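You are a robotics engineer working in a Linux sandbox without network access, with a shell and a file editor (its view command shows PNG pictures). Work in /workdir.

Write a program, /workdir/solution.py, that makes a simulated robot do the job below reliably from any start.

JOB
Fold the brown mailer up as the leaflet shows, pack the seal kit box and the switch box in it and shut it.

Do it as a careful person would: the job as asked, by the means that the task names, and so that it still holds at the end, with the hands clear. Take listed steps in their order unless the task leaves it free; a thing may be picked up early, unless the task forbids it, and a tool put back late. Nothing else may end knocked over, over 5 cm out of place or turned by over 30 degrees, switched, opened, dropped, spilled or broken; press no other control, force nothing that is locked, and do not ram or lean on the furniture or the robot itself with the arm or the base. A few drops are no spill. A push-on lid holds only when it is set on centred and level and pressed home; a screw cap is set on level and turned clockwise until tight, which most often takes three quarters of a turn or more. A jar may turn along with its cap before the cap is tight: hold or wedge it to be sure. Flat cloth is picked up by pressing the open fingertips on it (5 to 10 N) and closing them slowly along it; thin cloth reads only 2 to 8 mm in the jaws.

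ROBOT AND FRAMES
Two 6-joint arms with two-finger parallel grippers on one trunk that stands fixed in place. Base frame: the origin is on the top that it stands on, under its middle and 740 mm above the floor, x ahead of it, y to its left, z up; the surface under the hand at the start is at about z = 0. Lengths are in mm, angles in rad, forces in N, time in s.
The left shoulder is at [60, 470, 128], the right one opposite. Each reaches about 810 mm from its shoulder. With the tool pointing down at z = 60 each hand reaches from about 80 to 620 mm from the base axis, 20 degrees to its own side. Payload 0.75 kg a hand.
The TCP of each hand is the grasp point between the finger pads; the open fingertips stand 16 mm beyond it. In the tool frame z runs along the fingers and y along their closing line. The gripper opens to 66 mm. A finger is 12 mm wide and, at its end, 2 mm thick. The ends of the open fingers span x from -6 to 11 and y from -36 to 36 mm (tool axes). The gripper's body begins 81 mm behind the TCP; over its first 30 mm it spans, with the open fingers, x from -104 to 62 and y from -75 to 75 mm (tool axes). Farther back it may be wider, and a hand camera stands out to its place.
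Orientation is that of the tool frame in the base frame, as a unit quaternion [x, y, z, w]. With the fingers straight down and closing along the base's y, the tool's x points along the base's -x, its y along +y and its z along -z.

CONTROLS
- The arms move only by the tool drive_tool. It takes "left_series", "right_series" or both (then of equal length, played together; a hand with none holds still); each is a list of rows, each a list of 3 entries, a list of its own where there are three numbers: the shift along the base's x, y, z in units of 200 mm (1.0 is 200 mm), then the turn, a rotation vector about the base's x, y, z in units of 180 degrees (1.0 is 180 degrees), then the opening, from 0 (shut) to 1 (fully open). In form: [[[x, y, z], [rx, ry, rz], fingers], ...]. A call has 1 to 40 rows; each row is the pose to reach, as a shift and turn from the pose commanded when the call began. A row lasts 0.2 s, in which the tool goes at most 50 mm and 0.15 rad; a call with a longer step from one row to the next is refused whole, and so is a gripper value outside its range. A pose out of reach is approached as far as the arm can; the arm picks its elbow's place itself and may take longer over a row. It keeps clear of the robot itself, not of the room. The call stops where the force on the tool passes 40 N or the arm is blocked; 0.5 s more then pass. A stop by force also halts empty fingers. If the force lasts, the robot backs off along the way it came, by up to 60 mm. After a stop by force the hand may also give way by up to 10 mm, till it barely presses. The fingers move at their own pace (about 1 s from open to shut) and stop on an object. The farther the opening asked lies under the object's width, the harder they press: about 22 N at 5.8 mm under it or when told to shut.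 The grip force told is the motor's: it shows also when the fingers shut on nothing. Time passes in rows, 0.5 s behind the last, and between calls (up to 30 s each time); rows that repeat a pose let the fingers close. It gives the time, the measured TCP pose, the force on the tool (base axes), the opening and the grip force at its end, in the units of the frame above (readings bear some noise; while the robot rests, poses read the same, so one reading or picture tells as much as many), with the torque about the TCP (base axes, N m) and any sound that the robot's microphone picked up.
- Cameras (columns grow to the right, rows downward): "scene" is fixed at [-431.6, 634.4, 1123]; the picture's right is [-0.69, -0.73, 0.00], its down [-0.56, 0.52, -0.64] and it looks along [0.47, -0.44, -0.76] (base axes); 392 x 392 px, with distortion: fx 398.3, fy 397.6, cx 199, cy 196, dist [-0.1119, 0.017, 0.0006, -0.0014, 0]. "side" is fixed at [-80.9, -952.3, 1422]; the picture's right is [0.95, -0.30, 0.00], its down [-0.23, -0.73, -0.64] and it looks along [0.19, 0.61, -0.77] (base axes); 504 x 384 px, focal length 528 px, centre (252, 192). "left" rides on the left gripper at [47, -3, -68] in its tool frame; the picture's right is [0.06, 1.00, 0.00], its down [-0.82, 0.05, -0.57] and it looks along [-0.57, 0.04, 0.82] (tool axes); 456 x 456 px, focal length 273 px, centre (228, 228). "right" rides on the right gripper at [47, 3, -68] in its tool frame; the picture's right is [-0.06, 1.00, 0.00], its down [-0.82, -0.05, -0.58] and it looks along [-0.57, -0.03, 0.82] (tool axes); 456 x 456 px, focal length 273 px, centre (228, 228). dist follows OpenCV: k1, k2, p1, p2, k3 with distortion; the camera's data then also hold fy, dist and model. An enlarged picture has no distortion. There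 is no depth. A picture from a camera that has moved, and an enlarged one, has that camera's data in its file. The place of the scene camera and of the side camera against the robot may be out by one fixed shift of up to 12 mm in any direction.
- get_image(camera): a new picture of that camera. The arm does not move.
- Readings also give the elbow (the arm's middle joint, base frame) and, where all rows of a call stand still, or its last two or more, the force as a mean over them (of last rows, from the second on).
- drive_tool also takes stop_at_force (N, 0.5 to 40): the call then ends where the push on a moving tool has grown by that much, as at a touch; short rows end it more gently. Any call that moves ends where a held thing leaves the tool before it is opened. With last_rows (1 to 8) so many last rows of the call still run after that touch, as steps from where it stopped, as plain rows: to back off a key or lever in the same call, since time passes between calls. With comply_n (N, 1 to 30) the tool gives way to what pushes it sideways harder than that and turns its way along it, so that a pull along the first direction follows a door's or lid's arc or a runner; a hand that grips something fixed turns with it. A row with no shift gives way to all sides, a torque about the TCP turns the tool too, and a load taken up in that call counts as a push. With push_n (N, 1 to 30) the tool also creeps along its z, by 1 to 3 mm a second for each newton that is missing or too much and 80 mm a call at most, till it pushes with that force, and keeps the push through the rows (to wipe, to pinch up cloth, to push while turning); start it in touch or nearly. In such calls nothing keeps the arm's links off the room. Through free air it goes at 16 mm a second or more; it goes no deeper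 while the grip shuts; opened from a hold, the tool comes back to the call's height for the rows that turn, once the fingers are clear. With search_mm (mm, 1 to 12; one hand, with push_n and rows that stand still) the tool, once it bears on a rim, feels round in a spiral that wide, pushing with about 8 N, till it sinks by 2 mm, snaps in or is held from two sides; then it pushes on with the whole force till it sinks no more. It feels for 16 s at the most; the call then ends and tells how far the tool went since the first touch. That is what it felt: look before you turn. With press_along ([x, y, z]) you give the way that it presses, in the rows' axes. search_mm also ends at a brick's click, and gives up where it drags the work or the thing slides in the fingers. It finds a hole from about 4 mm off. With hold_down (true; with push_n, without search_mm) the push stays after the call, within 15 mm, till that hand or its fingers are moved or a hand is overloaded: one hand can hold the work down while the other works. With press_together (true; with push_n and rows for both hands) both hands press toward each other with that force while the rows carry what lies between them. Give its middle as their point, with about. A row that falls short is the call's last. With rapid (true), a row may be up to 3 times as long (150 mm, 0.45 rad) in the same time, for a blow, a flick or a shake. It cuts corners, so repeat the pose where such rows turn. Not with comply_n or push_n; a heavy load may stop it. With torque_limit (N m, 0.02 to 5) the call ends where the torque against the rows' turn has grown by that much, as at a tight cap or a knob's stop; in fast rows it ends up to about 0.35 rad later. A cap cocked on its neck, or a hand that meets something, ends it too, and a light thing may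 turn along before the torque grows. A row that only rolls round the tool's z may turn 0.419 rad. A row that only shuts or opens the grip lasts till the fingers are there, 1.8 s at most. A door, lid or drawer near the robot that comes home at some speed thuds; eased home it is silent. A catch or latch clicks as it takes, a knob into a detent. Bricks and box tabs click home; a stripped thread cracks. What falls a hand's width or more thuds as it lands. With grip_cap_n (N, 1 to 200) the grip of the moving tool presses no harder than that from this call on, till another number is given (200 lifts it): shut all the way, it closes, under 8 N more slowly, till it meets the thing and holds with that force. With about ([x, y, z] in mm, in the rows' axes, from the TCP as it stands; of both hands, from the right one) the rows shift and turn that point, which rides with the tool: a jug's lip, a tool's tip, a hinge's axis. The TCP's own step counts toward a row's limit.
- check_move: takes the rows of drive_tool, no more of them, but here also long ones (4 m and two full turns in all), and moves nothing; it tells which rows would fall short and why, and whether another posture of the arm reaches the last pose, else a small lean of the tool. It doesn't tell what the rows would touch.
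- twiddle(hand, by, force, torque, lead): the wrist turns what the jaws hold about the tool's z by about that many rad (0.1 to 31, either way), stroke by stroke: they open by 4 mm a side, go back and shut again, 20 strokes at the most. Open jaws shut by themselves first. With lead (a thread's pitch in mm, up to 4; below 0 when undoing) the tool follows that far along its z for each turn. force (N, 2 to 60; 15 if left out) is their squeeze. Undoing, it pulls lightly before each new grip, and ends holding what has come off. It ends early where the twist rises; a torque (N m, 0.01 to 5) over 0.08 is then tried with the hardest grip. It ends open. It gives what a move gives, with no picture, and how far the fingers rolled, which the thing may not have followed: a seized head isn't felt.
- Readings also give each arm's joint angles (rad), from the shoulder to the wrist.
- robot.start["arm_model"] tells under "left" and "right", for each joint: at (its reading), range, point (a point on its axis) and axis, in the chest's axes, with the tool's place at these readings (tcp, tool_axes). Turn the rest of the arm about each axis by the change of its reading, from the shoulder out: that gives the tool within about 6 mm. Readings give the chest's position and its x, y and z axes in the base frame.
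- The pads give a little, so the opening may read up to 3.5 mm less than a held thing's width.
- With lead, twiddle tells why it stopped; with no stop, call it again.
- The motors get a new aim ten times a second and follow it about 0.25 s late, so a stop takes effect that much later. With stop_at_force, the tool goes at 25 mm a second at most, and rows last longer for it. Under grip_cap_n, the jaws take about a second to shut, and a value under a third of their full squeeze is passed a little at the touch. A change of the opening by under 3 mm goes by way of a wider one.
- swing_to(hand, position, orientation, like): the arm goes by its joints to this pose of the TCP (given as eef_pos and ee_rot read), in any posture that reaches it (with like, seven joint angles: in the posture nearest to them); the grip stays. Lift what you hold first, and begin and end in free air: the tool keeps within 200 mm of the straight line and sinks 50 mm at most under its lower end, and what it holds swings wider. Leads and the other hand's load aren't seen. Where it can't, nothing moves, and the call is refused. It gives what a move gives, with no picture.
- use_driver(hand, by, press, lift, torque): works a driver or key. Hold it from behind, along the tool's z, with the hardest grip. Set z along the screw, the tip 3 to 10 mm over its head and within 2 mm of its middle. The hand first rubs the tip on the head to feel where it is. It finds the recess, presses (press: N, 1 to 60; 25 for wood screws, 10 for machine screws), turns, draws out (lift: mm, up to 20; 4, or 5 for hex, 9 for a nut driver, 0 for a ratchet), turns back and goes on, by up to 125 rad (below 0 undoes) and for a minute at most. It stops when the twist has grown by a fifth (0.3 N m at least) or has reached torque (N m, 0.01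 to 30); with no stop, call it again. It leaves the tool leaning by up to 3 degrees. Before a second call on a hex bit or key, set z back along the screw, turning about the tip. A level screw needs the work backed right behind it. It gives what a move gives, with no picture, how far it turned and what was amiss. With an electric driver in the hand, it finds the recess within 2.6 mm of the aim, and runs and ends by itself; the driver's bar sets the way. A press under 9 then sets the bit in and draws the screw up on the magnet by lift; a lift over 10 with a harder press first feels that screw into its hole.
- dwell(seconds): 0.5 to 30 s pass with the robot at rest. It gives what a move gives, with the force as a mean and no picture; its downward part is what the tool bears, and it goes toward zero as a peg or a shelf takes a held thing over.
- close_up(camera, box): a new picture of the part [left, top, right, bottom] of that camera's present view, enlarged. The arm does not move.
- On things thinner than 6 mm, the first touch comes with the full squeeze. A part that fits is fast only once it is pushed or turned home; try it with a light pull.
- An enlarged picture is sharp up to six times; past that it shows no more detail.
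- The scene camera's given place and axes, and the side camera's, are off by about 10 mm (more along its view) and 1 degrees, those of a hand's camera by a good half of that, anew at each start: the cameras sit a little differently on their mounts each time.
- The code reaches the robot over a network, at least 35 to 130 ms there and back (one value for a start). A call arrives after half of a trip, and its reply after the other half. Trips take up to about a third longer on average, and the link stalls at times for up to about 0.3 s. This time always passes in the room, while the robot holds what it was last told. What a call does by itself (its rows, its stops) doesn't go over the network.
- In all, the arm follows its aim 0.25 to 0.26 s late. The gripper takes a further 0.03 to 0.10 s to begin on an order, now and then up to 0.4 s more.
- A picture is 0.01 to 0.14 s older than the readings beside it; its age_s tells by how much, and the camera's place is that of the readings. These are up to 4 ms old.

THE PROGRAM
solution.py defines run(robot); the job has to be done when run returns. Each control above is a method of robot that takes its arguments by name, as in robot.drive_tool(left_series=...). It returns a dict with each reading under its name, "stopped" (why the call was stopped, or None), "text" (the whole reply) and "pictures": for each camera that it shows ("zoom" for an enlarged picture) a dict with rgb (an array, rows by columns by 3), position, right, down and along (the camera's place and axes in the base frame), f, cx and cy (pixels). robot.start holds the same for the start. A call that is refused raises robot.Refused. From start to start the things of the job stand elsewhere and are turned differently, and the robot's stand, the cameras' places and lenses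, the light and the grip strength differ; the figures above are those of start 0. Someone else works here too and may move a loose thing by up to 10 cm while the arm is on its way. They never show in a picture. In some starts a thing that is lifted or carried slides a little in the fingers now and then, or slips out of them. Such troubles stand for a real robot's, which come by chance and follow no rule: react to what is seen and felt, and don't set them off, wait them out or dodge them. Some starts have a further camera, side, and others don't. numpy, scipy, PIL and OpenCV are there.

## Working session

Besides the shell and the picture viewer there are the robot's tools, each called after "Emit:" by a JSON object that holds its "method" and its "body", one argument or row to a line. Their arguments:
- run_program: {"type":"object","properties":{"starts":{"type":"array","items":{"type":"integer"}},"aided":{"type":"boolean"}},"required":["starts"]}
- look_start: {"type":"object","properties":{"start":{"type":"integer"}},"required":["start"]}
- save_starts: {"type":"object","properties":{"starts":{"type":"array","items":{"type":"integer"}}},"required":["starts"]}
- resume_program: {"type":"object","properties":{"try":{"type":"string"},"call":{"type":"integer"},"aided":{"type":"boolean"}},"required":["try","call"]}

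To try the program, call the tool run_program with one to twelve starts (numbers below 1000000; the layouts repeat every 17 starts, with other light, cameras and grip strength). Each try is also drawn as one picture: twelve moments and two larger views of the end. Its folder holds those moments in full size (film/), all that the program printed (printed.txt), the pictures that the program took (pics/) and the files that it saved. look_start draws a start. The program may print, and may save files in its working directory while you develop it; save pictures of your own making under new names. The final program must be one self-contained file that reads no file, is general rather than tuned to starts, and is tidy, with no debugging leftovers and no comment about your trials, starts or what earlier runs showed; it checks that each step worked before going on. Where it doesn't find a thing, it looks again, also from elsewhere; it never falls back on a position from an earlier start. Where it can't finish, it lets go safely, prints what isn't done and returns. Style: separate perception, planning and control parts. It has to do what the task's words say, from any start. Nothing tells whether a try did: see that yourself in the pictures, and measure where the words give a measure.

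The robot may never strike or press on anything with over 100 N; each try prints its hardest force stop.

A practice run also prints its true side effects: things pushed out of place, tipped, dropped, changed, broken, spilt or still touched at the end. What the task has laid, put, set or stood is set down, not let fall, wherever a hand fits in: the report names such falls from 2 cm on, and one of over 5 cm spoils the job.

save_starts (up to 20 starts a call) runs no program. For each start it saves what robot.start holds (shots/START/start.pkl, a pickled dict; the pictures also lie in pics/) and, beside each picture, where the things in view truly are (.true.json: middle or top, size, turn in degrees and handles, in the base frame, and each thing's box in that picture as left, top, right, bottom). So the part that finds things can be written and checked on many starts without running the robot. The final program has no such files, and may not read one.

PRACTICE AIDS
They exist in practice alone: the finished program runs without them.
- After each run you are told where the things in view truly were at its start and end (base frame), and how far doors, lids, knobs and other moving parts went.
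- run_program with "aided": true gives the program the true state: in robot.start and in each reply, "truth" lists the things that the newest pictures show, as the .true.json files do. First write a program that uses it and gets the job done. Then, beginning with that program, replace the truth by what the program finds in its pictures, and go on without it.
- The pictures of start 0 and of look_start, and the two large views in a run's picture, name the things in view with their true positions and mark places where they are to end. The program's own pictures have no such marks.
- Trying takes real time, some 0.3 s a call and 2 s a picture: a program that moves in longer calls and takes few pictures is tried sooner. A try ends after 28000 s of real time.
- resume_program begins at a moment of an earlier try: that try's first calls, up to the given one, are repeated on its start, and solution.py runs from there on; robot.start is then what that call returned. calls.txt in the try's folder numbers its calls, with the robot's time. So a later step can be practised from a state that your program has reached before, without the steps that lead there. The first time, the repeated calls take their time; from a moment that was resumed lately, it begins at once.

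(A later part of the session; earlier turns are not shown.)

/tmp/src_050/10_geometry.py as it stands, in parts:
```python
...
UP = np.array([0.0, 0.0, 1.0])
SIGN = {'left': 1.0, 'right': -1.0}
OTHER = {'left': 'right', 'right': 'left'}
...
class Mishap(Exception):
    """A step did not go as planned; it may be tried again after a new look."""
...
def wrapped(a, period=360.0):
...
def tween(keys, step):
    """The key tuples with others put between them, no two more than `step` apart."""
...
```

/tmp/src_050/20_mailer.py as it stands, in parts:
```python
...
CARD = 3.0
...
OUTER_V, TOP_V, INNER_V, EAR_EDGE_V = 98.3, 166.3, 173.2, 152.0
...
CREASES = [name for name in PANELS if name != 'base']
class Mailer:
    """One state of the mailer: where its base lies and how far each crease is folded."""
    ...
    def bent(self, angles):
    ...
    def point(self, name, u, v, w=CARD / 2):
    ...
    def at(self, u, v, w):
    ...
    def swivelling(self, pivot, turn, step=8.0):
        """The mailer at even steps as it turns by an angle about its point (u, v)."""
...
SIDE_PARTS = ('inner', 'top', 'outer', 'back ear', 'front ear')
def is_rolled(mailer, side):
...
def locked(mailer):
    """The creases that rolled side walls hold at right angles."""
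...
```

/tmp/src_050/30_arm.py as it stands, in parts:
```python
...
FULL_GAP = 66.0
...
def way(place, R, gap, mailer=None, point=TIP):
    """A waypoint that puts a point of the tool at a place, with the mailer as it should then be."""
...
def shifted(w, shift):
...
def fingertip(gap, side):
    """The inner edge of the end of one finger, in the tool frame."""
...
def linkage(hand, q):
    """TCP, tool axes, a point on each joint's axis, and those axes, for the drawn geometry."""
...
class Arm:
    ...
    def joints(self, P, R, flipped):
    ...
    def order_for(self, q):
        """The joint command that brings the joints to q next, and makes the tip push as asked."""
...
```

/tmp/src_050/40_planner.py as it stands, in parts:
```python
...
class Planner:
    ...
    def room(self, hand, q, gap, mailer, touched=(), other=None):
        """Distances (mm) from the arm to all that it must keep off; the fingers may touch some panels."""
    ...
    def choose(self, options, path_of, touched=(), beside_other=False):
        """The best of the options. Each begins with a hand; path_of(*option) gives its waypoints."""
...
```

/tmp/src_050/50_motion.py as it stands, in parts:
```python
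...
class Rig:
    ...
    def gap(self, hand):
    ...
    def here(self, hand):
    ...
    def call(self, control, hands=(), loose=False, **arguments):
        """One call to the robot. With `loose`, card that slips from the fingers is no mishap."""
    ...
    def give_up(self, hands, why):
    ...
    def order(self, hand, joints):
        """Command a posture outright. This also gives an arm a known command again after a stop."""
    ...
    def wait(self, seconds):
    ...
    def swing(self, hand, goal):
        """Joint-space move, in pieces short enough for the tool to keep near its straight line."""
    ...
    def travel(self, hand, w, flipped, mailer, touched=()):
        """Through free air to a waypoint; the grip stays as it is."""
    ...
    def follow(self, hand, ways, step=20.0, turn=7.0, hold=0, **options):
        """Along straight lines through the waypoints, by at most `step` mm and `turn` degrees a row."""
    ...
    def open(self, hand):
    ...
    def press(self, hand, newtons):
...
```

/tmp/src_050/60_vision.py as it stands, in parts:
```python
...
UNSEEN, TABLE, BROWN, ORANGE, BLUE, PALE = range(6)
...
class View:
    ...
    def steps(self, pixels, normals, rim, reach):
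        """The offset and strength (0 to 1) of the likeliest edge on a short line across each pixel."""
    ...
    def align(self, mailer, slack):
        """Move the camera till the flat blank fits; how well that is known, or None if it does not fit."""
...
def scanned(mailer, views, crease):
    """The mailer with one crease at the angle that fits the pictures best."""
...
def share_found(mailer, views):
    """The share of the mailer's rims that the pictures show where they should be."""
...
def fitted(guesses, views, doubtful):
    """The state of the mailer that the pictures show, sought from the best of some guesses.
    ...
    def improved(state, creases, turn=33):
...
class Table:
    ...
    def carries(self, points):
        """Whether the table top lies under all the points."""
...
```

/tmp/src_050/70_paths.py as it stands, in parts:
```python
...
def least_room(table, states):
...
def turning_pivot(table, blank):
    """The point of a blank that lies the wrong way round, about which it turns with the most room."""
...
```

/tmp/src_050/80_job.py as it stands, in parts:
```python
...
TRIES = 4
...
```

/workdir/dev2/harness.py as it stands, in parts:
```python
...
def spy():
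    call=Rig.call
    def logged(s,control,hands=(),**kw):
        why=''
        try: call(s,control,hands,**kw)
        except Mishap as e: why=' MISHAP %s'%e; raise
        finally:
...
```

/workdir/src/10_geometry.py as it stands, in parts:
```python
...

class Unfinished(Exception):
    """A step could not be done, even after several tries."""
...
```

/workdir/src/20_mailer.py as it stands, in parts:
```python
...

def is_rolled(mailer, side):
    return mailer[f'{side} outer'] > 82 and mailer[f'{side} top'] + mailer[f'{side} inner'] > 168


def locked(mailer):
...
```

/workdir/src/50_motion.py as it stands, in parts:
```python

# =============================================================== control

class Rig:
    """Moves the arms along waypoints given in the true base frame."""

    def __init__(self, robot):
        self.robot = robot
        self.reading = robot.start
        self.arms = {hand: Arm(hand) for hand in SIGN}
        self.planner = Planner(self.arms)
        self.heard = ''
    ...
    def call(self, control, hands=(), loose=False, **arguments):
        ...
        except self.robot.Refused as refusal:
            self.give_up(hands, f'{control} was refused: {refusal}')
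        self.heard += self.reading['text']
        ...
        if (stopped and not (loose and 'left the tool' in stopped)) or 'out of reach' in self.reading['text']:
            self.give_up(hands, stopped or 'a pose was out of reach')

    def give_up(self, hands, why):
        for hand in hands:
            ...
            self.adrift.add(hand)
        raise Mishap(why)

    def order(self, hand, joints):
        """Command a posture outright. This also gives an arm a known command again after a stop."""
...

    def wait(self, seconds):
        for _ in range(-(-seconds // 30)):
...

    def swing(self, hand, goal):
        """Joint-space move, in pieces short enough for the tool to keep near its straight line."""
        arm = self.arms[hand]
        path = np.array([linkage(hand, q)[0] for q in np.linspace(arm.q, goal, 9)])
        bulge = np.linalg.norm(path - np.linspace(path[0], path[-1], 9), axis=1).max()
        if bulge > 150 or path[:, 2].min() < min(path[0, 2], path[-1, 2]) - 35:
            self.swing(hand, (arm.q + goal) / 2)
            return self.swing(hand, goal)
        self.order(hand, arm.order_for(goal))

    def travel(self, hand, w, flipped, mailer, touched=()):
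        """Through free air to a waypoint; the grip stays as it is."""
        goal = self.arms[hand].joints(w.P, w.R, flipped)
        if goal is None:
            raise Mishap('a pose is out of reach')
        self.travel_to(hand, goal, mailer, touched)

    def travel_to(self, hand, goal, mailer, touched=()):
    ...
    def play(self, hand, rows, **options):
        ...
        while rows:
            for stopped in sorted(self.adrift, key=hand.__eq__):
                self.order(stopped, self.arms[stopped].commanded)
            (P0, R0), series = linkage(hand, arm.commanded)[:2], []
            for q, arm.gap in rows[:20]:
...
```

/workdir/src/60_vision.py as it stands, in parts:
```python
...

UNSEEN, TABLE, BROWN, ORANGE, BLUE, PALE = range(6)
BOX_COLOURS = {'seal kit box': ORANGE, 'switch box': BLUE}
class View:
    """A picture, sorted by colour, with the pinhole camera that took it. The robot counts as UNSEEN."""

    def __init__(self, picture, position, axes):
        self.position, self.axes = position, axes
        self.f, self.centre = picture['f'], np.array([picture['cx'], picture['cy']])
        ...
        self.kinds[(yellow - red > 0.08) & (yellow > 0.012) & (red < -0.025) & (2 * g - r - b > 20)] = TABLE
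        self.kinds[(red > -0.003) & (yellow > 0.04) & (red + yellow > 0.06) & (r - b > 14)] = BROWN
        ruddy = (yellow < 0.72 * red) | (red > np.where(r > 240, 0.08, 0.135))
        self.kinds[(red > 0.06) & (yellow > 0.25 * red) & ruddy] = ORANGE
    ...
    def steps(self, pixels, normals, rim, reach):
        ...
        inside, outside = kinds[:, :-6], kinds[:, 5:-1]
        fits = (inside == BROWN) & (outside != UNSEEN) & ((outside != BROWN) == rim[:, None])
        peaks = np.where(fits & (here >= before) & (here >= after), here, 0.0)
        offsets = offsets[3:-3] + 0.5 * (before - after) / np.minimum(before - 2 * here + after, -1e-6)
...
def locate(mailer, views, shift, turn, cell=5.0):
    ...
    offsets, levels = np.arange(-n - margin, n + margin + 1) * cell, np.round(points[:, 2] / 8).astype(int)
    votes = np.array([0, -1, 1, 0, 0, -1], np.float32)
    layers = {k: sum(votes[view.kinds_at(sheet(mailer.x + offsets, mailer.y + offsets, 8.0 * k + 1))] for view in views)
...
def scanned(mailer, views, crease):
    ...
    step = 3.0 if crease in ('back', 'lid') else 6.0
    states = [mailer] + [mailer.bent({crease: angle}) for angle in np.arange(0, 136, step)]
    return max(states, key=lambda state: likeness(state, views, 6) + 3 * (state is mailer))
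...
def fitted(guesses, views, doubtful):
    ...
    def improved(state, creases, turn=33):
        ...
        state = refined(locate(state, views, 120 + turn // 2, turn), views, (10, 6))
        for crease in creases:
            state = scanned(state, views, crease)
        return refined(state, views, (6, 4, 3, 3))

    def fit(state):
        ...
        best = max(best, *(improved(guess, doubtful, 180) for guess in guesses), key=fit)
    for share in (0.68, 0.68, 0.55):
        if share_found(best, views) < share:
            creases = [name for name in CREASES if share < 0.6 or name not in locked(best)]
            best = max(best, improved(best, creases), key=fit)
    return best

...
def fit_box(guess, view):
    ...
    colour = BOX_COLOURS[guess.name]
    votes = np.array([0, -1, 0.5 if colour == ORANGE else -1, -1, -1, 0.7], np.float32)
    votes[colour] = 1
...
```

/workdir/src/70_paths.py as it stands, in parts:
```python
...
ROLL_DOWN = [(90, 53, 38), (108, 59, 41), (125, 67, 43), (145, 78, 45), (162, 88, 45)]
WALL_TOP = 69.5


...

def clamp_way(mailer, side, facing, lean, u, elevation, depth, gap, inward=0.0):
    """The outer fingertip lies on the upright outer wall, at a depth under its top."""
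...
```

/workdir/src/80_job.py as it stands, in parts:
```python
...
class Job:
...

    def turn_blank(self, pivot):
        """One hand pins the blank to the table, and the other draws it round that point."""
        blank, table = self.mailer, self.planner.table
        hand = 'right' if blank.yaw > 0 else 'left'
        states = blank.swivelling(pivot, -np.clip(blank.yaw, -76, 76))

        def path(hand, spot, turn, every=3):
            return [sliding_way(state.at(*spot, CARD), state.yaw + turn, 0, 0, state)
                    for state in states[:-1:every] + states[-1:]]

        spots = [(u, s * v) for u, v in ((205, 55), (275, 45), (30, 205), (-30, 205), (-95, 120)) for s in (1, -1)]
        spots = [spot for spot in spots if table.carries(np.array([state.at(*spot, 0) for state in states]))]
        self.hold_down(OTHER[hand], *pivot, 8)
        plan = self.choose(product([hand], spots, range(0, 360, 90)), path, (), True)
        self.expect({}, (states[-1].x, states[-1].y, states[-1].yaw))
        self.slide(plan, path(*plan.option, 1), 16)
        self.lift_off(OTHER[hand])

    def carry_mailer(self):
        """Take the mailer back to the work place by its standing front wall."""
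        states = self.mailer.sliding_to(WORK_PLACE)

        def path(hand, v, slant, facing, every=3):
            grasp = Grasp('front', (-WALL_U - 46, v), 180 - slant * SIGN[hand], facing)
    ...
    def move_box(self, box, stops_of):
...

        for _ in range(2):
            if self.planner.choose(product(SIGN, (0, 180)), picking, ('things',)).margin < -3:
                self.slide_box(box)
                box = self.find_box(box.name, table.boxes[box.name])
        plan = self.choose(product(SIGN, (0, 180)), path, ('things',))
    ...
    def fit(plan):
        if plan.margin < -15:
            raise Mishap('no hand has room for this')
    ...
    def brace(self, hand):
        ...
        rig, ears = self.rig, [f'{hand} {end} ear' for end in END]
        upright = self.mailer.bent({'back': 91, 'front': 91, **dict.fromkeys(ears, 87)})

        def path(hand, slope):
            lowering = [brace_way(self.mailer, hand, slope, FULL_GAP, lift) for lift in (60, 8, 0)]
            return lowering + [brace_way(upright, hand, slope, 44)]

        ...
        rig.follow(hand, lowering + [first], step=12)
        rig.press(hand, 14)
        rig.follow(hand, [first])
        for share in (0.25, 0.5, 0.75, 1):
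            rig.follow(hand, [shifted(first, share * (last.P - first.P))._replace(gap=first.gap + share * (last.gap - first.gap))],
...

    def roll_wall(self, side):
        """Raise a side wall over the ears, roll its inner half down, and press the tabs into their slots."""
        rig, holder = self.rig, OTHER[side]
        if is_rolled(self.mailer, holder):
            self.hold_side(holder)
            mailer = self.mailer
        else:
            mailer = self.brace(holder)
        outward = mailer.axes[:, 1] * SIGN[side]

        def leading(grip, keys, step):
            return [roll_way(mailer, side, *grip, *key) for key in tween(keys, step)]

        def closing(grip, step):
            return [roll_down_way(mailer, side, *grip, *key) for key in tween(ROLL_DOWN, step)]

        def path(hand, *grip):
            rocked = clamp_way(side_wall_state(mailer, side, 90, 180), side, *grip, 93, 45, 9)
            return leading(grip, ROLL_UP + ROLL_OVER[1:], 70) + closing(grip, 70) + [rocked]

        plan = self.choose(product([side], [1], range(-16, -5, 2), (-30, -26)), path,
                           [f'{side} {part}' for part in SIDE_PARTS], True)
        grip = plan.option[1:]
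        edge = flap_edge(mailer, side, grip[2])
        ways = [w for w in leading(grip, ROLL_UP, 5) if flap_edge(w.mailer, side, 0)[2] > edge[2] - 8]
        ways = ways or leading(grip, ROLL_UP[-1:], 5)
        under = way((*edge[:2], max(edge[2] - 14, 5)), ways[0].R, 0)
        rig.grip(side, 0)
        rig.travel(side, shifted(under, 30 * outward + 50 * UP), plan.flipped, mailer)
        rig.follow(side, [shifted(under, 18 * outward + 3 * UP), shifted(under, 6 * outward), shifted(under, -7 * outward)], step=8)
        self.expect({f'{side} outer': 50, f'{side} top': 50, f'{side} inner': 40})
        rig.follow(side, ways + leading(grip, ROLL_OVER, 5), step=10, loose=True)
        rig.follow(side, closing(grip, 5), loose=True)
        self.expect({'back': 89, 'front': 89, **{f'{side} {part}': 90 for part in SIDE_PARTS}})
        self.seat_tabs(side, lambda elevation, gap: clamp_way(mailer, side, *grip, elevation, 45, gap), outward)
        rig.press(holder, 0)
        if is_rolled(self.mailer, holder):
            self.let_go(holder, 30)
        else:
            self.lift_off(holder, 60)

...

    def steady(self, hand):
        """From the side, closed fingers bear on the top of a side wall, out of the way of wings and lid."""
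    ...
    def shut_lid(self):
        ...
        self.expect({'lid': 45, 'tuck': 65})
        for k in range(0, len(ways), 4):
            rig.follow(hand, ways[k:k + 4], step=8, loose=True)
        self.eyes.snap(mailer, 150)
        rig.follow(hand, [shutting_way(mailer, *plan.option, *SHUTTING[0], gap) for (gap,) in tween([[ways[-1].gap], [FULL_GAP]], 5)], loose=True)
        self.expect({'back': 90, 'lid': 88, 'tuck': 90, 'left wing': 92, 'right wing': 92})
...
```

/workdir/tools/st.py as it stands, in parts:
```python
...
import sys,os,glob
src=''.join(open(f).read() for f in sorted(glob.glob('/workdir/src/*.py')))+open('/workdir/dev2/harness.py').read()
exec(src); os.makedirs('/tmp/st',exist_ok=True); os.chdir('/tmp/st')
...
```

View /workdir/view/a.png

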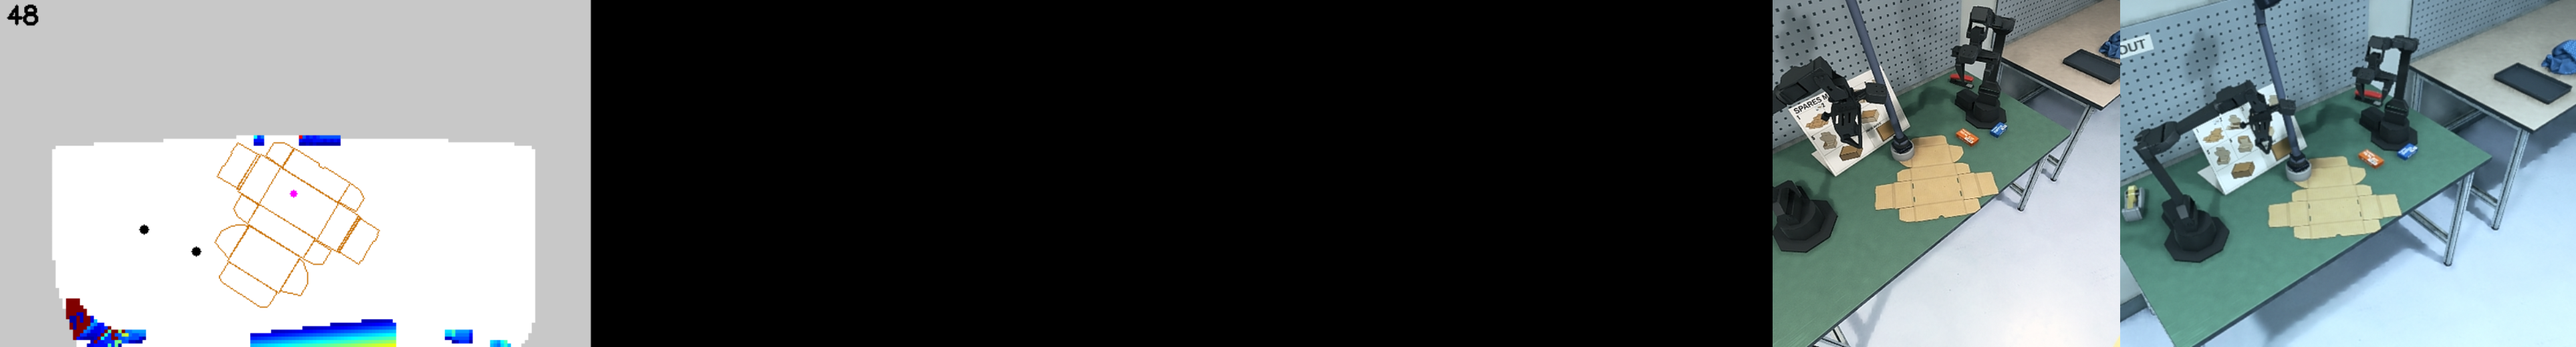

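```bash
cd /workdir; cat tools/ed.py; cat > /tmp/e1.py <<'E'
exec(open('/workdir/tools/ed.py').read())
# glare
sub('60',"UNSEEN, TABLE, BROWN, ORANGE, BLUE, PALE = range(6)","UNSEEN, TABLE, BROWN, ORANGE, BLUE, PALE, GLARE = range(7)")
sub('60',"""        self.kinds[(red > -0.003) & (yellow > 0.04) & (red + yellow > 0.06) & (r - b > 14)] = BROWN
""","""        self.kinds[(r > 244) & (g > 240)] = GLARE
        self.kinds[(red > -0.003) & (r - b > 14) & ((yellow > 0.04) & (red + yellow > 0.06) | (r > 244) & (g - b > 16))] = BROWN
""")
sub('60','''"""A picture, sorted by colour, with the pinhole camera that took it. The robot counts as UNSEEN."""''',
'''"""A picture, sorted by colour, with the pinhole camera that took it.

    The robot counts as UNSEEN. GLARE is overexposed, and may be card as well as something white.
    """''')
sub('60',"""        fits = (inside == BROWN) & (outside != UNSEEN) & ((outside != BROWN) == rim[:, None])
""","""        fits = (((inside == BROWN) | (inside == GLARE)) & (outside != UNSEEN)
                & (((outside != BROWN) == rim[:, None]) | (outside == GLARE)))
""")
sub('60',"votes = np.array([0, -1, 1, 0, 0, -1], np.float32)","votes = np.array([0, -1, 1, 0, 0, -1, 0.1], np.float32)")
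sub('60',"-1, -1, -1, 0.7], np.float32)","-1, -1, -1, 0.7, 0.7], np.float32)")
# rolled walls
sub('20',"""def is_rolled(mailer, side):
    return mailer[f'{side} outer'] > 82 and mailer[f'{side} top'] + mailer[f'{side} inner'] > 168
""","""def is_rolled(mailer, side):
    \"\"\"A side wall stays upright by itself only when its tabs hold it.\"\"\"
    return mailer[f'{side} outer'] > 82 and mailer[f'{side} top'] > 70
""")
sub('60',"""        for crease in creases:
            state = scanned(state, views, crease)
""","""        for crease in creases:
            if crease.endswith('outer') or crease not in locked(state):
                state = scanned(state, views, crease)
""")
sub('60',"np.arange(0, 136, step)]","np.arange(0, 92 if crease.endswith('outer') else 136, step)]")
sub('60',"""    for share in (0.68, 0.68, 0.55):
        if share_found(best, views) < share:
            creases = [name for name in CREASES if share < 0.6 or name not in locked(best)]
            best = max(best, improved(best, creases), key=fit)
""","""    for _ in range(2):
        if share_found(best, views) < 0.68:
            best = max(best, improved(best, CREASES), key=fit)
""")
# swings and stops
block('50','    def order(self','    def wait(','''    def order(self, hand, joints, loose=False):
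        """Command a posture outright. This also gives an arm a known command again after a stop."""
        P, R = linkage(hand, joints)[:2]
        self.arms[hand].commanded = joints
        self.adrift.discard(hand)
        self.call('swing_to', [hand], loose, hand=hand, position=P.tolist(),
                  orientation=Rotation.from_matrix(R).as_quat().tolist(), like=[*joints[:2], 0.0, *joints[2:]])

''')
block('50','    def swing(self','    def travel(','''    def swing(self, hand, goal):
        """Joint-space move, in pieces that the robot accepts."""
        arm = self.arms[hand]
        for _ in range(10):
            for share in (1.0, 0.65, 0.5, 0.35, 0.2, 0.1):
                q = arm.q + share * (goal - arm.q)
                if is_direct(hand, arm.q, q) and (share in (1.0, 0.1) or abs(q[4]) > 0.3):
                    try:
                        self.order(hand, arm.order_for(q))
                    except Refusal:
                        continue
                    if share == 1.0:
                        return
                    break
        raise Mishap(f'the {hand} arm cannot swing to its goal')

''')
sub('50',"""# =============================================================== control

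""","""# =============================================================== control

def is_direct(hand, start, goal):
    \"\"\"Whether the tool keeps near its straight line as the joints turn evenly.\"\"\"
    path = np.array([linkage(hand, q)[0] for q in np.linspace(start, goal, 9)])
    bulge = np.linalg.norm(path - np.linspace(path[0], path[-1], 9), axis=1).max()
    return bulge < 150 and path[:, 2].min() > min(path[0, 2], path[-1, 2]) - 35


""")
sub('50',"self.give_up(hands, f'{control} was refused: {refusal}')","self.give_up(hands, Refusal(f'{control} was refused: {refusal}'))")
sub('50',"self.give_up(hands, stopped or 'a pose was out of reach')","self.give_up(hands, Mishap(stopped or 'a pose was out of reach'))")
sub('50',"def give_up(self, hands, why):","def give_up(self, hands, mishap):")
sub('50',"        raise Mishap(why)","        raise mishap")
sub('10','''class Unfinished(''','''class Refusal(Mishap):
    """The robot would not make a move."""


class Unfinished(''')
sub('50',"""            for stopped in sorted(self.adrift, key=hand.__eq__):
                self.order(stopped, self.arms[stopped].commanded)
""","""            for stopped in (OTHER[hand], hand) * 3:
                if stopped in self.adrift:
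                    self.order(stopped, self.arms[stopped].commanded, loose=True)
""")
# rolling
sub('70',"""WALL_TOP = 69.5
""","""# Outer wall's angle, the hand's elevation, and the outer fingertip's depth under the wall's top.
PROPPING = [(38, 28, 12), (62, 33, 14), (88, 45, 24)]
WALL_TOP = 69.5
""")
sub('70',"""def clamp_way(""","""def propping_way(mailer, side, facing, lean, u, outer, elevation, depth):
    \"\"\"The lower fingertip lies on the outer wall of a side that has sprung back half rolled.\"\"\"
    s, state = SIGN[side], side_wall_state(mailer, side, outer, 92)
    R = mailer.axes @ side_axes(side, facing, lean, elevation)
    return way(state.point(f'{side} outer', u, s * (TOP_V - depth), 0), R, FULL_GAP, state, fingertip(FULL_GAP, -s * facing))


def clamp_way(""")
block('80','    def roll_wall(','    def steady(','''    def roll_wall(self, side):
        """Raise a side wall over the ears, roll its inner half down, and press the tabs into their slots."""
        rig, holder = self.rig, OTHER[side]
        if is_rolled(self.mailer, holder):
            self.hold_side(holder)
            mailer = self.mailer
        else:
            mailer = self.brace(holder)
        outward = mailer.axes[:, 1] * SIGN[side]
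        half_rolled = sum(mailer[f'{side} {part}'] for part in ('outer', 'top', 'inner')) > 105

        def along(way_of, grip, keys, step=5):
            return [way_of(mailer, side, *grip, *key) for key in tween(keys, step)]

        def path(hand, *grip):
            rising = (propping_way, grip, PROPPING) if half_rolled else (roll_way, grip, ROLL_UP + ROLL_OVER[1:])
            rocked = clamp_way(side_wall_state(mailer, side, 90, 180), side, *grip, 93, 45, 9)
            return along(*rising, 70) + along(roll_down_way, grip, ROLL_DOWN, 70) + [rocked]

        plan = self.choose(product([side], [1], range(-16, -5, 2), (-30, -26)), path,
                           [f'{side} {part}' for part in SIDE_PARTS], True)
        grip = plan.option[1:]
        propping, closing = along(propping_way, grip, PROPPING), along(roll_down_way, grip, ROLL_DOWN)
        beside = shifted(propping[0], 25 * outward + 5 * UP)
        if half_rolled:
            rig.open(side)
            rig.travel(side, shifted(beside, 25 * outward + 45 * UP), plan.flipped, mailer)
            ways = [beside] + propping
        else:
            edge = flap_edge(mailer, side, grip[2])
            ways = along(roll_way, grip, ROLL_UP)
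            ways = [w for w in ways[:-1] if flap_edge(w.mailer, side, 0)[2] > edge[2] - 8] + along(roll_way, grip, ROLL_OVER)
            self.reach_under(plan, way((*edge[:2], max(edge[2] - 14, 5)), ways[0].R, 0), outward, mailer)
        self.expect({f'{side} outer': 48, f'{side} top': 50, f'{side} inner': 45})
        rig.heard = ''
        rig.follow(side, ways, step=10, loose=True)
        rig.follow(side, closing, loose=True)
        if self.seat_tabs(side, lambda elevation, gap: clamp_way(mailer, side, *grip, elevation, 45, gap)):
            self.expect({'back': 89, 'front': 89, **{f'{side} {part}': 90 for part in SIDE_PARTS}})
            self.level_top(side, outward)
        else:
            print(f'the tabs of the {side} wall did not click')
            rig.follow(side, closing[::-1] + propping[::-1] + [beside, shifted(beside, 25 * outward + 45 * UP)], loose=True)
        rig.press(holder, 0)
        if is_rolled(self.mailer, holder):
            self.let_go(holder, 30)
        else:
            self.lift_off(holder, 60)

    def reach_under(self, plan, under, outward, mailer):
        """Closed fingers come in from the side, under the edge of a flap."""
        self.rig.grip(plan.hand, 0)
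        self.rig.travel(plan.hand, shifted(under, 30 * outward + 50 * UP), plan.flipped, mailer)
        self.rig.follow(plan.hand, [shifted(under, out * outward + up * UP) for out, up in ((18, 3), (6, 0), (-7, 0))], step=8)

    def seat_tabs(self, side, clamp):
        """Rock the squeezing fingers so that the tabs ride over the floor; whether they click into their slots."""
        rig = self.rig
        rig.grip(side, 0)
        for elevation in (85, 82, 88, 93) * TRIES:
            if rig.heard.count('click') < 2 and (elevation < 90 or rig.gap(side) < 9.8):
                rig.follow(side, [clamp(elevation, rig.gap(side))._replace(gap=0)], hold=1, loose=True)
        rig.follow(side, [clamp(88, rig.gap(side))._replace(gap=24)], hold=1, loose=True)
        return 'click' in rig.heard

    def level_top(self, side, outward):
        """From astride a rolled wall, press its top down with closed fingers."""
        rig = self.rig
        w = rig.here(side)
        top = way((*(w.P - 2.0 * outward)[:2], WALL_TOP + CARD / 2), w.R, 0)
        rig.follow(side, [shifted(top, 12 * UP)._replace(gap=24)], loose=True)
        rig.grip(side, 0)
        rig.follow(side, [shifted(top, 3 * UP)])
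        rig.press(side, 16)
        rig.follow(side, [top], hold=1)
        self.lift_off(side, 40)

''')
sub('80',"""        upright = self.mailer.bent({'back': 91, 'front': 91, **dict.fromkeys(ears, 87)})
""","""        upright = self.mailer.bent({'back': 91, 'front': 91, **dict.fromkeys(ears, 87)})
        narrowed = np.clip(FULL_GAP - (177 - self.mailer['back'] - self.mailer['front']), 35, 52)
""")
sub('80',"brace_way(upright, hand, slope, 44)]","brace_way(upright, hand, slope, narrowed)]")
sub('80',"""        rig.press(hand, 14)
        rig.follow(hand, [first])
""","""        rig.press(hand, 19)
        rig.follow(hand, [first])
""")
# turning
block('80','    def turn_blank(','    def carry_mailer(','''    def turn_blank(self, pivot):
        """One hand pins the blank to the table, and the other draws it round that point."""
        blank = self.mailer
        states = blank.swivelling(pivot, -np.clip(blank.yaw, -76, 76))

        def is_handy(hand, spot, _):
            track = np.array([state.at(*spot, 0) for state in states])
            return self.planner.table.carries(track) and (SIGN[hand] * (track - blank.at(*pivot, 0))[:, 1]).min() > 60

        def path(hand, spot, turn, every=3):
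            return [sliding_way(state.at(*spot, CARD), state.yaw + turn, 0, 0, state)
                    for state in states[:-1:every] + states[-1:]]

        spots = [(u, s * v) for u, v in ((205, 55), (205, 110), (275, 45), (30, 205), (-30, 205), (-95, 120)) for s in (1, -1)]
        options = [option for option in product(SIGN, spots, range(0, 360, 90)) if is_handy(*option)]
        hand = self.choose(options, path).hand
        self.hold_down(OTHER[hand], *pivot, 8)
        plan = self.choose([option for option in options if option[0] == hand], path, (), True)
        self.expect({}, (states[-1].x, states[-1].y, states[-1].yaw))
        self.slide(plan, path(*plan.option, 1), 16)
        self.lift_off(OTHER[hand])

''')
sub('80',"        if plan.margin < -15:","        if plan is None or plan.margin < -15:")
E
python3 /tmp/e1.py; cat tools/mk2.sh tools/dryall.sh; cat tools/dry2.py
```

```text
import os; os.chdir('/workdir/src')
def sub(f,a,b,n=1):
    f=[x for x in os.listdir('.') if x.startswith(str(f))][0]
    s=open(f).read(); assert s.count(a)==n,(f,a,s.count(a)); open(f,'w').write(s.replace(a,b))
def block(f,start,end,new):
    f=[x for x in os.listdir('.') if x.startswith(str(f))][0]
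    s=open(f).read(); assert s.count(start)==1,(f,start,s.count(start)); i=s.index(start); j=s.index(end,i+len(start)) if end else len(s); open(f,'w').write(s[:i]+new+s[j:])
#!/bin/bash
cd /workdir; cat src/*.py dev2/harness.py "$@" > solution.py
#!/bin/bash
# dry run of all layouts: only trouble and tight plans
cd /workdir; for s in ${@:-$(seq 0 16)}; do echo $s; done | xargs -P2 -I{} sh -c 'python tools/dry2.py {} > /tmp/dry_{}.txt 2>&1'
for s in ${@:-$(seq 0 16)}; do echo "== $s: $(grep -cE '^####' /tmp/dry/$s/log.txt) steps"; awk '/^####/{h=$0; if(/clear|slid/)print "  "$0} /^  plan/{if(match($0,/ -[0-9]+ \{/)){m=substr($0,RSTART+1,RLENGTH-3)+0; if(m<-8&&!(h~/rolling the left/&&m>-13)) print "  "substr(h,6,24) substr($0,1,170)}} !/^####|^  plan|^[0-9]/{print "  "substr($0,1,160)}' /tmp/dry/$s/log.txt | head -${N:-7}; done
# offline kinematic dry run: python tools/dry2.py START [call numbers to draw]
import sys; exec(open('/workdir/tools/layouts.py').read().split("if __name__")[0]); _truth=truth; _mont=mont
exec(open('/workdir/solution.py').read())
S=int(sys.argv[1]); os.environ['DRY']=str(S); os.makedirs(f'/tmp/dry/{S}',exist_ok=True); os.chdir(f'/tmp/dry/{S}'); open('log.txt','w').close()
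class Fake:
    class Refused(Exception): pass
    def __init__(s):
        s.start=pickle.load(open(f'/workdir/shots/{S}/start.pkl','rb')); s.start['truth']=[dict(t) for t in _truth(S).values()]; s.start['dry']=True
        s.q={h:np.array(s.start[h+'_joint angles'])[[0,1,3,4,5,6]] for h in SIGN}; s.gap={h:66. for h in SIGN}; s.t=0; s.frames={}
    def reply(s):
        r=dict(s.start); r.update(stopped=None,text='',time=s.t); r['truth']=[]
        for h in SIGN: q=s.q[h]; r[h+'_joint angles']=[q[0],q[1],0,*q[2:]]; r[h+'_finger_gap']=max(s.gap[h],47 if getattr(s,'cap',0)==18 else 8.5 if getattr(s,'thick',0) else 2.2)
        J=getattr(s,'job',None)
        if J: s.frames[J.rig.robot.n]=({h:(*a.pose(a.q),a.gap,linkage(h,a.q)[2]) for h,a in J.rig.arms.items()},LAST[0] or J.mailer)
        return r
    def solve(s,h,P,R,ref):
        c=[q for q in (solve_joints(h,P,R,f) for f in (0,1)) if q is not None]
        if not c: log('  UNREACHABLE',h,P); return ref
        q=min(c,key=lambda q:np.abs(q-ref).sum())
        if min((q-JOINT_LOW).min(),(JOINT_HIGH-q).min())<0: log('  LIMIT',h,q)
        return q
    def swing_to(s,hand,position,orientation,like): s.t+=2; s.q[hand]=s.solve(hand,np.array(position),Rotation.from_quat(orientation).as_matrix(),np.array(like)[[0,1,3,4,5,6]]); return s.reply()
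    def drive_tool(s,**kw):
        s.cap=kw.get('grip_cap_n',getattr(s,'cap',0))
        for h in SIGN:
            if h+'_series' not in kw: continue
            P,R=linkage(h,s.q[h])[:2]; s.t+=.6+.2*len(kw[h+'_series'])
            for d,r,g in kw[h+'_series']:
                q=s.solve(h,P+200*np.array(d),rotation(np.pi*np.array(r))@R,s.q[h])
                if np.abs(q-s.q[h]).max()>.6: log('  JUMP',h,s.q[h],q)
                s.q[h]=q; s.gap[h]=66*g
        return s.reply()
    def dwell(s,seconds): s.t+=seconds; return s.reply()
LAST=[None]; _f=Rig.follow
def _follow(s,hand,ways,*a,**k): LAST[0]=ways[-1].mailer or LAST[0]; _f(s,hand,ways,*a,**k)
Rig.follow=_follow
def draw(fr,tag):
    H,m=fr; c=m.at(0,0,0); ims=[]
    for ax in ([[0,-1,0],[-1,0,0]],[[1,0,0],[0,0,-1]],[[0,-1,0],[0,0,-1]]):
        ax=np.array(ax,float); im=np.full((260 if ax[1,2] else 330,420,3),255,np.uint8); o=np.array([210,245 if ax[1,2] else 170])
        px=lambda P:np.round(((np.array(P)-c)@m.axes)@ax.T*.7+o).astype(np.int32)
        for n,t in PANELS.items(): cv2.polylines(im,[px([m.point(n,*p) for p in t.outline])],True,(0,110,200),1,cv2.LINE_AA)
        for h,(P,R,gap,pts) in H.items():
            col=(200,0,0) if h=='left' else (0,140,0)
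            for V in HAND_PARTS+[finger_corners(gap,1),finger_corners(gap,-1)]: cv2.polylines(im,[cv2.convexHull(px(P+V@R.T))],True,col,1,cv2.LINE_AA)
            cv2.polylines(im,[px([pts[0],pts[2],pts[3]])],False,col,2)
        ims.append(im)
    im=np.vstack(ims); cv2.putText(im,tag,(5,20),0,.6,(0,0,0),2); return im
R_=Fake()
_th=Job.take_hold
def _take(s,plan,w,opening,thickness=CARD): R_.thick=thickness>5; _th(s,plan,w,opening,thickness); R_.thick=0
Job.take_hold=_take
try: run(R_)
finally: sys.stdout.write(''.join(l[:170].rstrip()+'\n' for l in open('log.txt') if not l[0].isdigit() or 'MISHAP' in l)[:7000]+'time %d\n'%R_.t)
if len(sys.argv)>2: cv2.imwrite('/workdir/view/a.png',_mont([draw(R_.frames[int(i)],i) for i in sys.argv[2].split(',')],4))
```

```bash
cd /workdir; cat > tools/looks.py <<'E'
# refit saved looks with the current src: python tools/looks.py 'runs/050_start4[346]'
import sys,glob,pickle
exec(open('/workdir/tools/st.py').read())
from multiprocessing import Pool
def err(m,t):
    e={SHORT[n]:(round(m[n]),round(t[n])) for n in CREASES if abs(m[n]-t[n])>(13 if n[-3:] in('top','ner','ear') else 6)}
    if np.hypot(m.x-t.x,m.y-t.y)>9 or abs(wrapped(m.yaw-t.yaw))>2: e['pos']=(round(m.x-t.x),round(m.y-t.y),round(m.yaw-t.yaw))
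    return e
def one(f):
    d=pickle.load(open(f,'rb')); V=views_of(d); t=Mailer(*d['truth']); old=Mailer(*d['fit'])
    m=fitted([Mailer(*g) for g in d['guesses']],V,d['doubtful'])
    return f,err(old,t),err(m,t),share_found(old,V),share_found(m,V)
fs=sorted(sum([glob.glob('/workdir/'+p+'/look_*.pkl') for p in sys.argv[1:]],[]))
with Pool(2) as P: R=P.map(one,fs,1)
for f,a,b,s0,s1 in R:
    if a or b or s1<.7: print(f[14:],'old',a,'new',b,'%.2f'%s1)
print(len(R),'looks; shares',np.percentile([r[4] for r in R],[0,5,50]).round(2).tolist())
E
export OMP_NUM_THREADS=1 OPENBLAS_NUM_THREADS=1; time python3 tools/looks.py 'runs/050_start4[0346]' 'runs/049_start2[04]' | cut -c1-210
```

```text
049_start24/look_787.pkl old {'tu': (126, 88)} new {'tu': (132, 88)} 0.95
050_start43/look_541.pkl old {'lo': (108, 46), 'lt': (90, 36), 'li': (134, 71), 'rfe': (84, -9)} new {'lt': (50, 36), 'rfe': (83, -9)} 0.84
050_start43/look_559.pkl old {'lo': (88, 46), 'lt': (90, 36), 'li': (91, 71), 'rfe': (86, -8)} new {'lo': (88, 46), 'lt': (90, 36), 'li': (91, 71), 'rfe': (86, -8)} 0.73
050_start43/look_587.pkl old {'lo': (87, 46), 'lt': (90, 36), 'li': (91, 71), 'rfe': (87, -16)} new {'lo': (87, 46), 'lt': (90, 36), 'li': (90, 71), 'rfe': (87, -16)} 0.73
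050_start43/look_605.pkl old {'lo': (86, 44), 'lt': (90, 37), 'li': (90, 71), 'rfe': (87, -16)} new {'lo': (86, 44), 'lt': (90, 37), 'li': (90, 71), 'rfe': (87, -16)} 0.73
050_start43/look_622.pkl old {'lo': (87, 41), 'lt': (90, 37), 'li': (90, 72), 'rfe': (87, -16)} new {'lo': (87, 41), 'lt': (90, 37), 'li': (90, 72), 'rfe': (87, -16)} 0.70
050_start43/look_639.pkl old {'lo': (92, 40), 'lt': (90, 37), 'li': (91, 72), 'rfe': (88, -16)} new {'lo': (92, 40), 'lt': (90, 37), 'li': (91, 72), 'rfe': (88, -16)} 0.68
050_start43/look_656.pkl old {'lo': (92, 41), 'lt': (90, 37), 'li': (91, 72), 'rfe': (88, -16)} new {'lo': (92, 41), 'lt': (90, 37), 'li': (91, 72), 'rfe': (88, -16)} 0.70
050_start44/look_568.pkl old {'lt': (51, 35), 'li': (57, 72), 'rfe': (81, -10)} new {'lt': (51, 35), 'li': (57, 72), 'rfe': (81, -10)} 0.70
050_start44/look_586.pkl old {'lt': (50, 35), 'li': (58, 72), 'rfe': (81, -10)} new {'lt': (50, 35), 'li': (58, 72), 'rfe': (81, -10)} 0.75
050_start44/look_614.pkl old {'lt': (49, 35), 'li': (59, 72), 'rfe': (79, -14)} new {'lt': (49, 35), 'li': (59, 72), 'rfe': (79, -14)} 0.72
050_start44/look_655.pkl old {'rfe': (79, -17)} new {'rfe': (79, -17)} 0.69
050_start44/look_694.pkl old {'rfe': (78, -16)} new {'rfe': (78, -16)} 0.79
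050_start44/look_732.pkl old {'rfe': (78, -13)} new {'rfe': (78, -13)} 0.79
050_start44/look_749.pkl old {'rfe': (78, -12)} new {'rfe': (78, -12)} 0.79
050_start46/look_563.pkl old {'ri': (67, 99)} new {} 0.85
050_start46/look_580.pkl old {'ri': (69, 86)} new {} 0.84
050_start46/look_597.pkl old {'ri': (69, 86)} new {} 0.85
050_start46/look_614.pkl old {'ri': (69, 86)} new {} 0.87
109 looks; shares [0.68, 0.71, 0.87]
real	1m18.187s
user	2m33.971s
sys	0m0.258s
```

```bash
cd /workdir; cat > /tmp/al.py <<'E'
exec(open('/workdir/tools/kinds.py').read())
for s,bl in ((39,(125,181,-11)),(45,(149,117,17)),(40,(112,167,-15))):
  for h in SIGN:
    fs=[f for f in sorted(glob.glob('/workdir/runs/050_start%d/pics/*_%s.png'%(s,h)))[3:17]]
    out=[]
    for f in fs:
        v=vw(f); p=v.position.copy(); I=v.align(Mailer(*bl),20); out.append('-' if I is None else '%.0f'%np.linalg.norm(v.position-p))
    print(s,h,' '.join(out))
E
python3 /tmp/al.py
```

```text
39 left 18 19 11 17 15 10 7 7 11 13 16 14 9 9
39 right 5 3 4 5 4 5 6 - 6 5 4 6 7 5
45 left 14 16 13 14 12 14 12 14 22 17 17 21 11 8
45 right 5 7 8 6 7 8 8 8 10 7 10 11 11 11
40 left 16 10 18 14 15 14 10 8 11 5 7 8 7 8
40 right 13 12 - 7 11 9 15 10 5 4 13 5 5 6
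```

```bash
cd /workdir; export OMP_NUM_THREADS=1 OPENBLAS_NUM_THREADS=1; sed "s/V,d\['doubtful'\])/V,CREASES)/" tools/looks.py > /tmp/looks_all.py; time python3 /tmp/looks_all.py 'runs/050_start44' 'runs/049_start2[04]' | sed 's/old {[^}]*} //' | cut -c1-150
```

```text
049_start20/look_717.pkl new {'lw': (126, 91), 'rw': (132, 90)} 0.95
049_start24/look_601.pkl new {'rt': (131, 81), 'ri': (35, 99)} 0.92
049_start24/look_787.pkl new {'tu': (113, 88), 'lw': (132, 90), 'rw': (132, 90)} 0.95
050_start44/look_568.pkl new {'lw': (23, 0), 'lt': (12, 35), 'li': (106, 72), 'rfe': (84, -10)} 0.69
050_start44/look_586.pkl new {'lt': (50, 35), 'li': (58, 72)} 0.76
050_start44/look_614.pkl new {'lt': (49, 35), 'li': (59, 72), 'rfe': (72, -14)} 0.72
050_start44/look_655.pkl new {'rfe': (79, -17)} 0.80
050_start44/look_694.pkl new {'rfe': (78, -16)} 0.79
050_start44/look_732.pkl new {'rfe': (72, -13)} 0.80
050_start44/look_749.pkl new {} 0.80
64 looks; shares [0.69, 0.76, 0.87]
real	4m58.721s
user	9m51.419s
sys	0m0.309s
```

```bash
cd /workdir; export OMP_NUM_THREADS=1 OPENBLAS_NUM_THREADS=1; python3 - <<'E' 2>&1 | cut -c1-200
exec(open('/workdir/tools/st.py').read())
ALL[0]=2
J=load('050_start48',172)
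for k in range(2):
    st=next(s for s in J.steps() if not s.done); print(st.name,st.action.args); tried(st.action); J.mailer=J.guesses[0]; J.guesses=[]; print(brief(J.mailer))
print([(s.name,s.done) for s in J.steps()][:4])
J=load('050_start34',594); J.fake.thick=1; print(brief(J.mailer)); tried(J.roll_wall,'right')
J=load('050_start49',[c for c in sorted(int(f[-7:-4]) for f in glob.glob('/workdir/runs/050_start49/state_*'))][-2]); print(brief(J.mailer)); tried(J.roll_wall,'left')
E
```

```text
turning the blank round ((90, -40),)
    31 ('left', (205, -55), 0)  {}
    31 ('left', (205, -55), 90)  {}
    5 ('right', 90.0)  {'joints': 4}
    -26 ('right', 90.0) flip {'joints': -26}
    21 ('left', (275, -45), 90)  {}
    20 ('left', (275, -45), 270)  {}
M(138,-6,72) li=-2 ri=-2
turning the blank round ((10, 40),)
    30 ('right', (-95, -120), 180)  {}
    27 ('left', (205, 110), 0)  {}
    -30 ('left', -90.0)  {'mast': -29, 'joints': -3}
    -42 ('left', -90.0) flip {'joints': -41, 'mast': -29}
MISHAP no hand has room for this
Traceback (most recent call last):
  File "<stdin>", line 5, in <module>
IndexError: list index out of range
```

```bash
cd /workdir; export OMP_NUM_THREADS=1 OPENBLAS_NUM_THREADS=1; cat > /tmp/e2.py <<'E'
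exec(open('/workdir/tools/ed.py').read())
block('70','def turning_pivot(','def starting_place(','''def turning_pivot(table, blank):
    """The point of a blank that lies the wrong way round, about which it turns with the most room."""
    def merit(pivot):
        off_middle = np.linalg.norm(blank.at(*pivot, 0) - (230, 0, 0))
        return min(least_room(table, blank.swivelling(pivot, -blank.yaw)[2:]), 15) - off_middle / 5

    return max(product((-20, 10, 40, 90), (0, -40, 40)), key=merit)


''')
E
python3 /tmp/e2.py; python3 - <<'E' 2>&1 | cut -c1-200
exec(open('/workdir/tools/st.py').read())
ALL[0]=1
J=load('050_start48',172)
for k in range(4):
    st=next(s for s in J.steps() if not s.done); print(st.name,st.action.args); tried(st.action); J.mailer=(J.guesses+[J.mailer])[0]; J.guesses=[]; print(brief(J.mailer)); ALL[0]=int(k<1)
    if J.mailer['back']>8 or J.mailer['left back ear']>8 or J.mailer['right back ear']>8: break
ALL[0]=2
J=load('050_start34',594); J.fake.thick=1; print(brief(J.mailer)); tried(J.roll_wall,'right')
J=load('050_start49',[c for c in sorted(int(f[-7:-4]) for f in glob.glob('/workdir/runs/050_start49/state_*'))][-2]); print(brief(J.mailer)); tried(J.roll_wall,'left')
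E
```

```text
turning the blank round ((40, 0),)
    31 ('left', (205, -55), 0)  {}
    24 ('right', 90.0)  {}
    27 ('left', (275, -45), 0)  {}
M(213,-31,72) li=-2 ri=-2
turning the blank round ((40, 0),)
    31 ('right', (-95, -120), 180)  {}
    23 ('left', -90.0)  {}
    18 ('right', (-30, -205), 270)  {}
M(185,7,0) li=-2 ri=-2
raising the back wall ('back',)
Traceback (most recent call last):
  File "<stdin>", line 5, in <module>
  File "<string>", line 29, in tried
  File "<string>", line 1884, in raise_wall
  File "<string>", line 1605, in look
  File "<string>", line 1288, in mailer
  File "<string>", line 1166, in fixed_view
  File "<string>", line 2242, in __getattr__
AttributeError: 'Fake' object has no attribute 'close_up'
```

```bash
cd /workdir; export OMP_NUM_THREADS=1 OPENBLAS_NUM_THREADS=1; python3 - <<'E' 2>&1 | cut -c1-200
exec(open('/workdir/tools/st.py').read())
ALL[0]=2
J=load('050_start34',594); J.fake.thick=1; print(brief(J.mailer)); tried(J.roll_wall,'right')
J=load('050_start49',[c for c in sorted(int(f[-7:-4]) for f in glob.glob('/workdir/runs/050_start49/state_*'))][-2]); print(brief(J.mailer)); tried(J.roll_wall,'left')
E
grep -n "^####" runs/050_start49/log.txt | tail -4
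```

```text
M(266,7,4) ba=85 fr=87 lbe=89 lfe=89 lo=88 lt=90 li=90 rbe=75 rfe=82 ro=50 rt=50 ri=52
    16 ('left', 1, 8)  {}
    13 ('left', 1, 12)  {}
    -1 ('right', 1, -14, -30) flip {'joints': 2, 'right wing': 9, 'lid': 9, 'right top': 10}
    -2 ('right', 1, -12, -30) flip {'joints': 0}
the tabs of the right wall did not click
M(283,-1,-0) ba=84 fr=85 lbe=78 lfe=86 lo=41 lt=49 li=41 rbe=78 rfe=86 ro=26
    -2 ('right', 10)  {'right wing': 0, 'right inner': 7, 'right top': 7, 'right outer': 10}
    -2 ('right', 10) flip {'right wing': 0, 'right inner': 7, 'right top': 7, 'right outer': 10}
    -2 ('left', 1, -10, -30) flip {'joints': 3, 'lid': 5, 'left wing': 5}
    -2 ('left', 1, -8, -30) flip {'joints': 0, 'lid': 9, 'left wing': 9}
the tabs of the left wall did not click
433:#### rolling the left wall at call 514
471:#### rolling the left wall at call 553
505:#### rolling the left wall at call 588
540:#### rolling the left wall at call 624
```

```bash
cd /workdir; sed -i "s/r.update(stopped=None,text='',time=s.t)/r.update(stopped=None,text='click click',time=s.t)/" tools/dry2.py; cat > /tmp/e3.py <<'E'
exec(open('/workdir/tools/ed.py').read())
sub('80',"        self.eyes.snap(mailer, 150)\n","",2)
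sub('80',"""        for k in range(0, len(ways), 4):
            rig.follow(hand, ways[k:k + 4], step=8, loose=True)
""","""        for stretch in range(0, len(ways), 4):
            rig.follow(hand, ways[stretch:stretch + 4], step=8, loose=True)
""")
E
python3 /tmp/e3.py; cat > dev2/x4.py <<'E'
def run(robot):
    if robot.start['time']>5: go_on(robot,'050_start49',553,'packing')
    else: staged(robot)
E
python3 - <<'E'
s=open('/workdir/dev2/harness.py').read()
s=s.replace("""def logged(s,control,hands=(),**kw):
        why=''
        try: call(s,control,hands,**kw)
        except Mishap as e: why=' MISHAP %s'%e; raise""","""def logged(s,control,hands=(),loose=False,**kw):
        why=''
        try: call(s,control,hands,loose,**kw)
        except Refusal as e: s.robot.n-=1; why=' MISHAP %s %s %s'%(e,np.round(s.joints(hands[0]),2).tolist() if hands else '',np.round(kw.get('like',0),2).tolist()); raise
        except Mishap as e: why=' MISHAP %s'%e; raise""")
open('/workdir/dev2/harness.py','w').write(s)
E
tools/mk2.sh dev2/x4.py; export OMP_NUM_THREADS=1 OPENBLAS_NUM_THREADS=1; N=4 tools/dryall.sh 1 5; grep -n -m3 "efused" runs/050_start40/calls.txt; sed -n '550,556p' runs/050_start49/calls.txt; cp -r src /tmp/src_051
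```

```text
== 1: 18 steps
  #### clearing the switch box away at call 42
  #### clearing the seal kit box away at call 53
  DONE
== 5: 18 steps
  #### clearing the seal kit box away at call 42
  #### clearing the switch box away at call 53
  DONE
550 861.8 s dwell
551 861.9 s get_image
552 861.9 s close_up
553 862.0 s close_up
554 866.5 s swing_to
555 866.6 s close_up
556 866.6 s close_up
```

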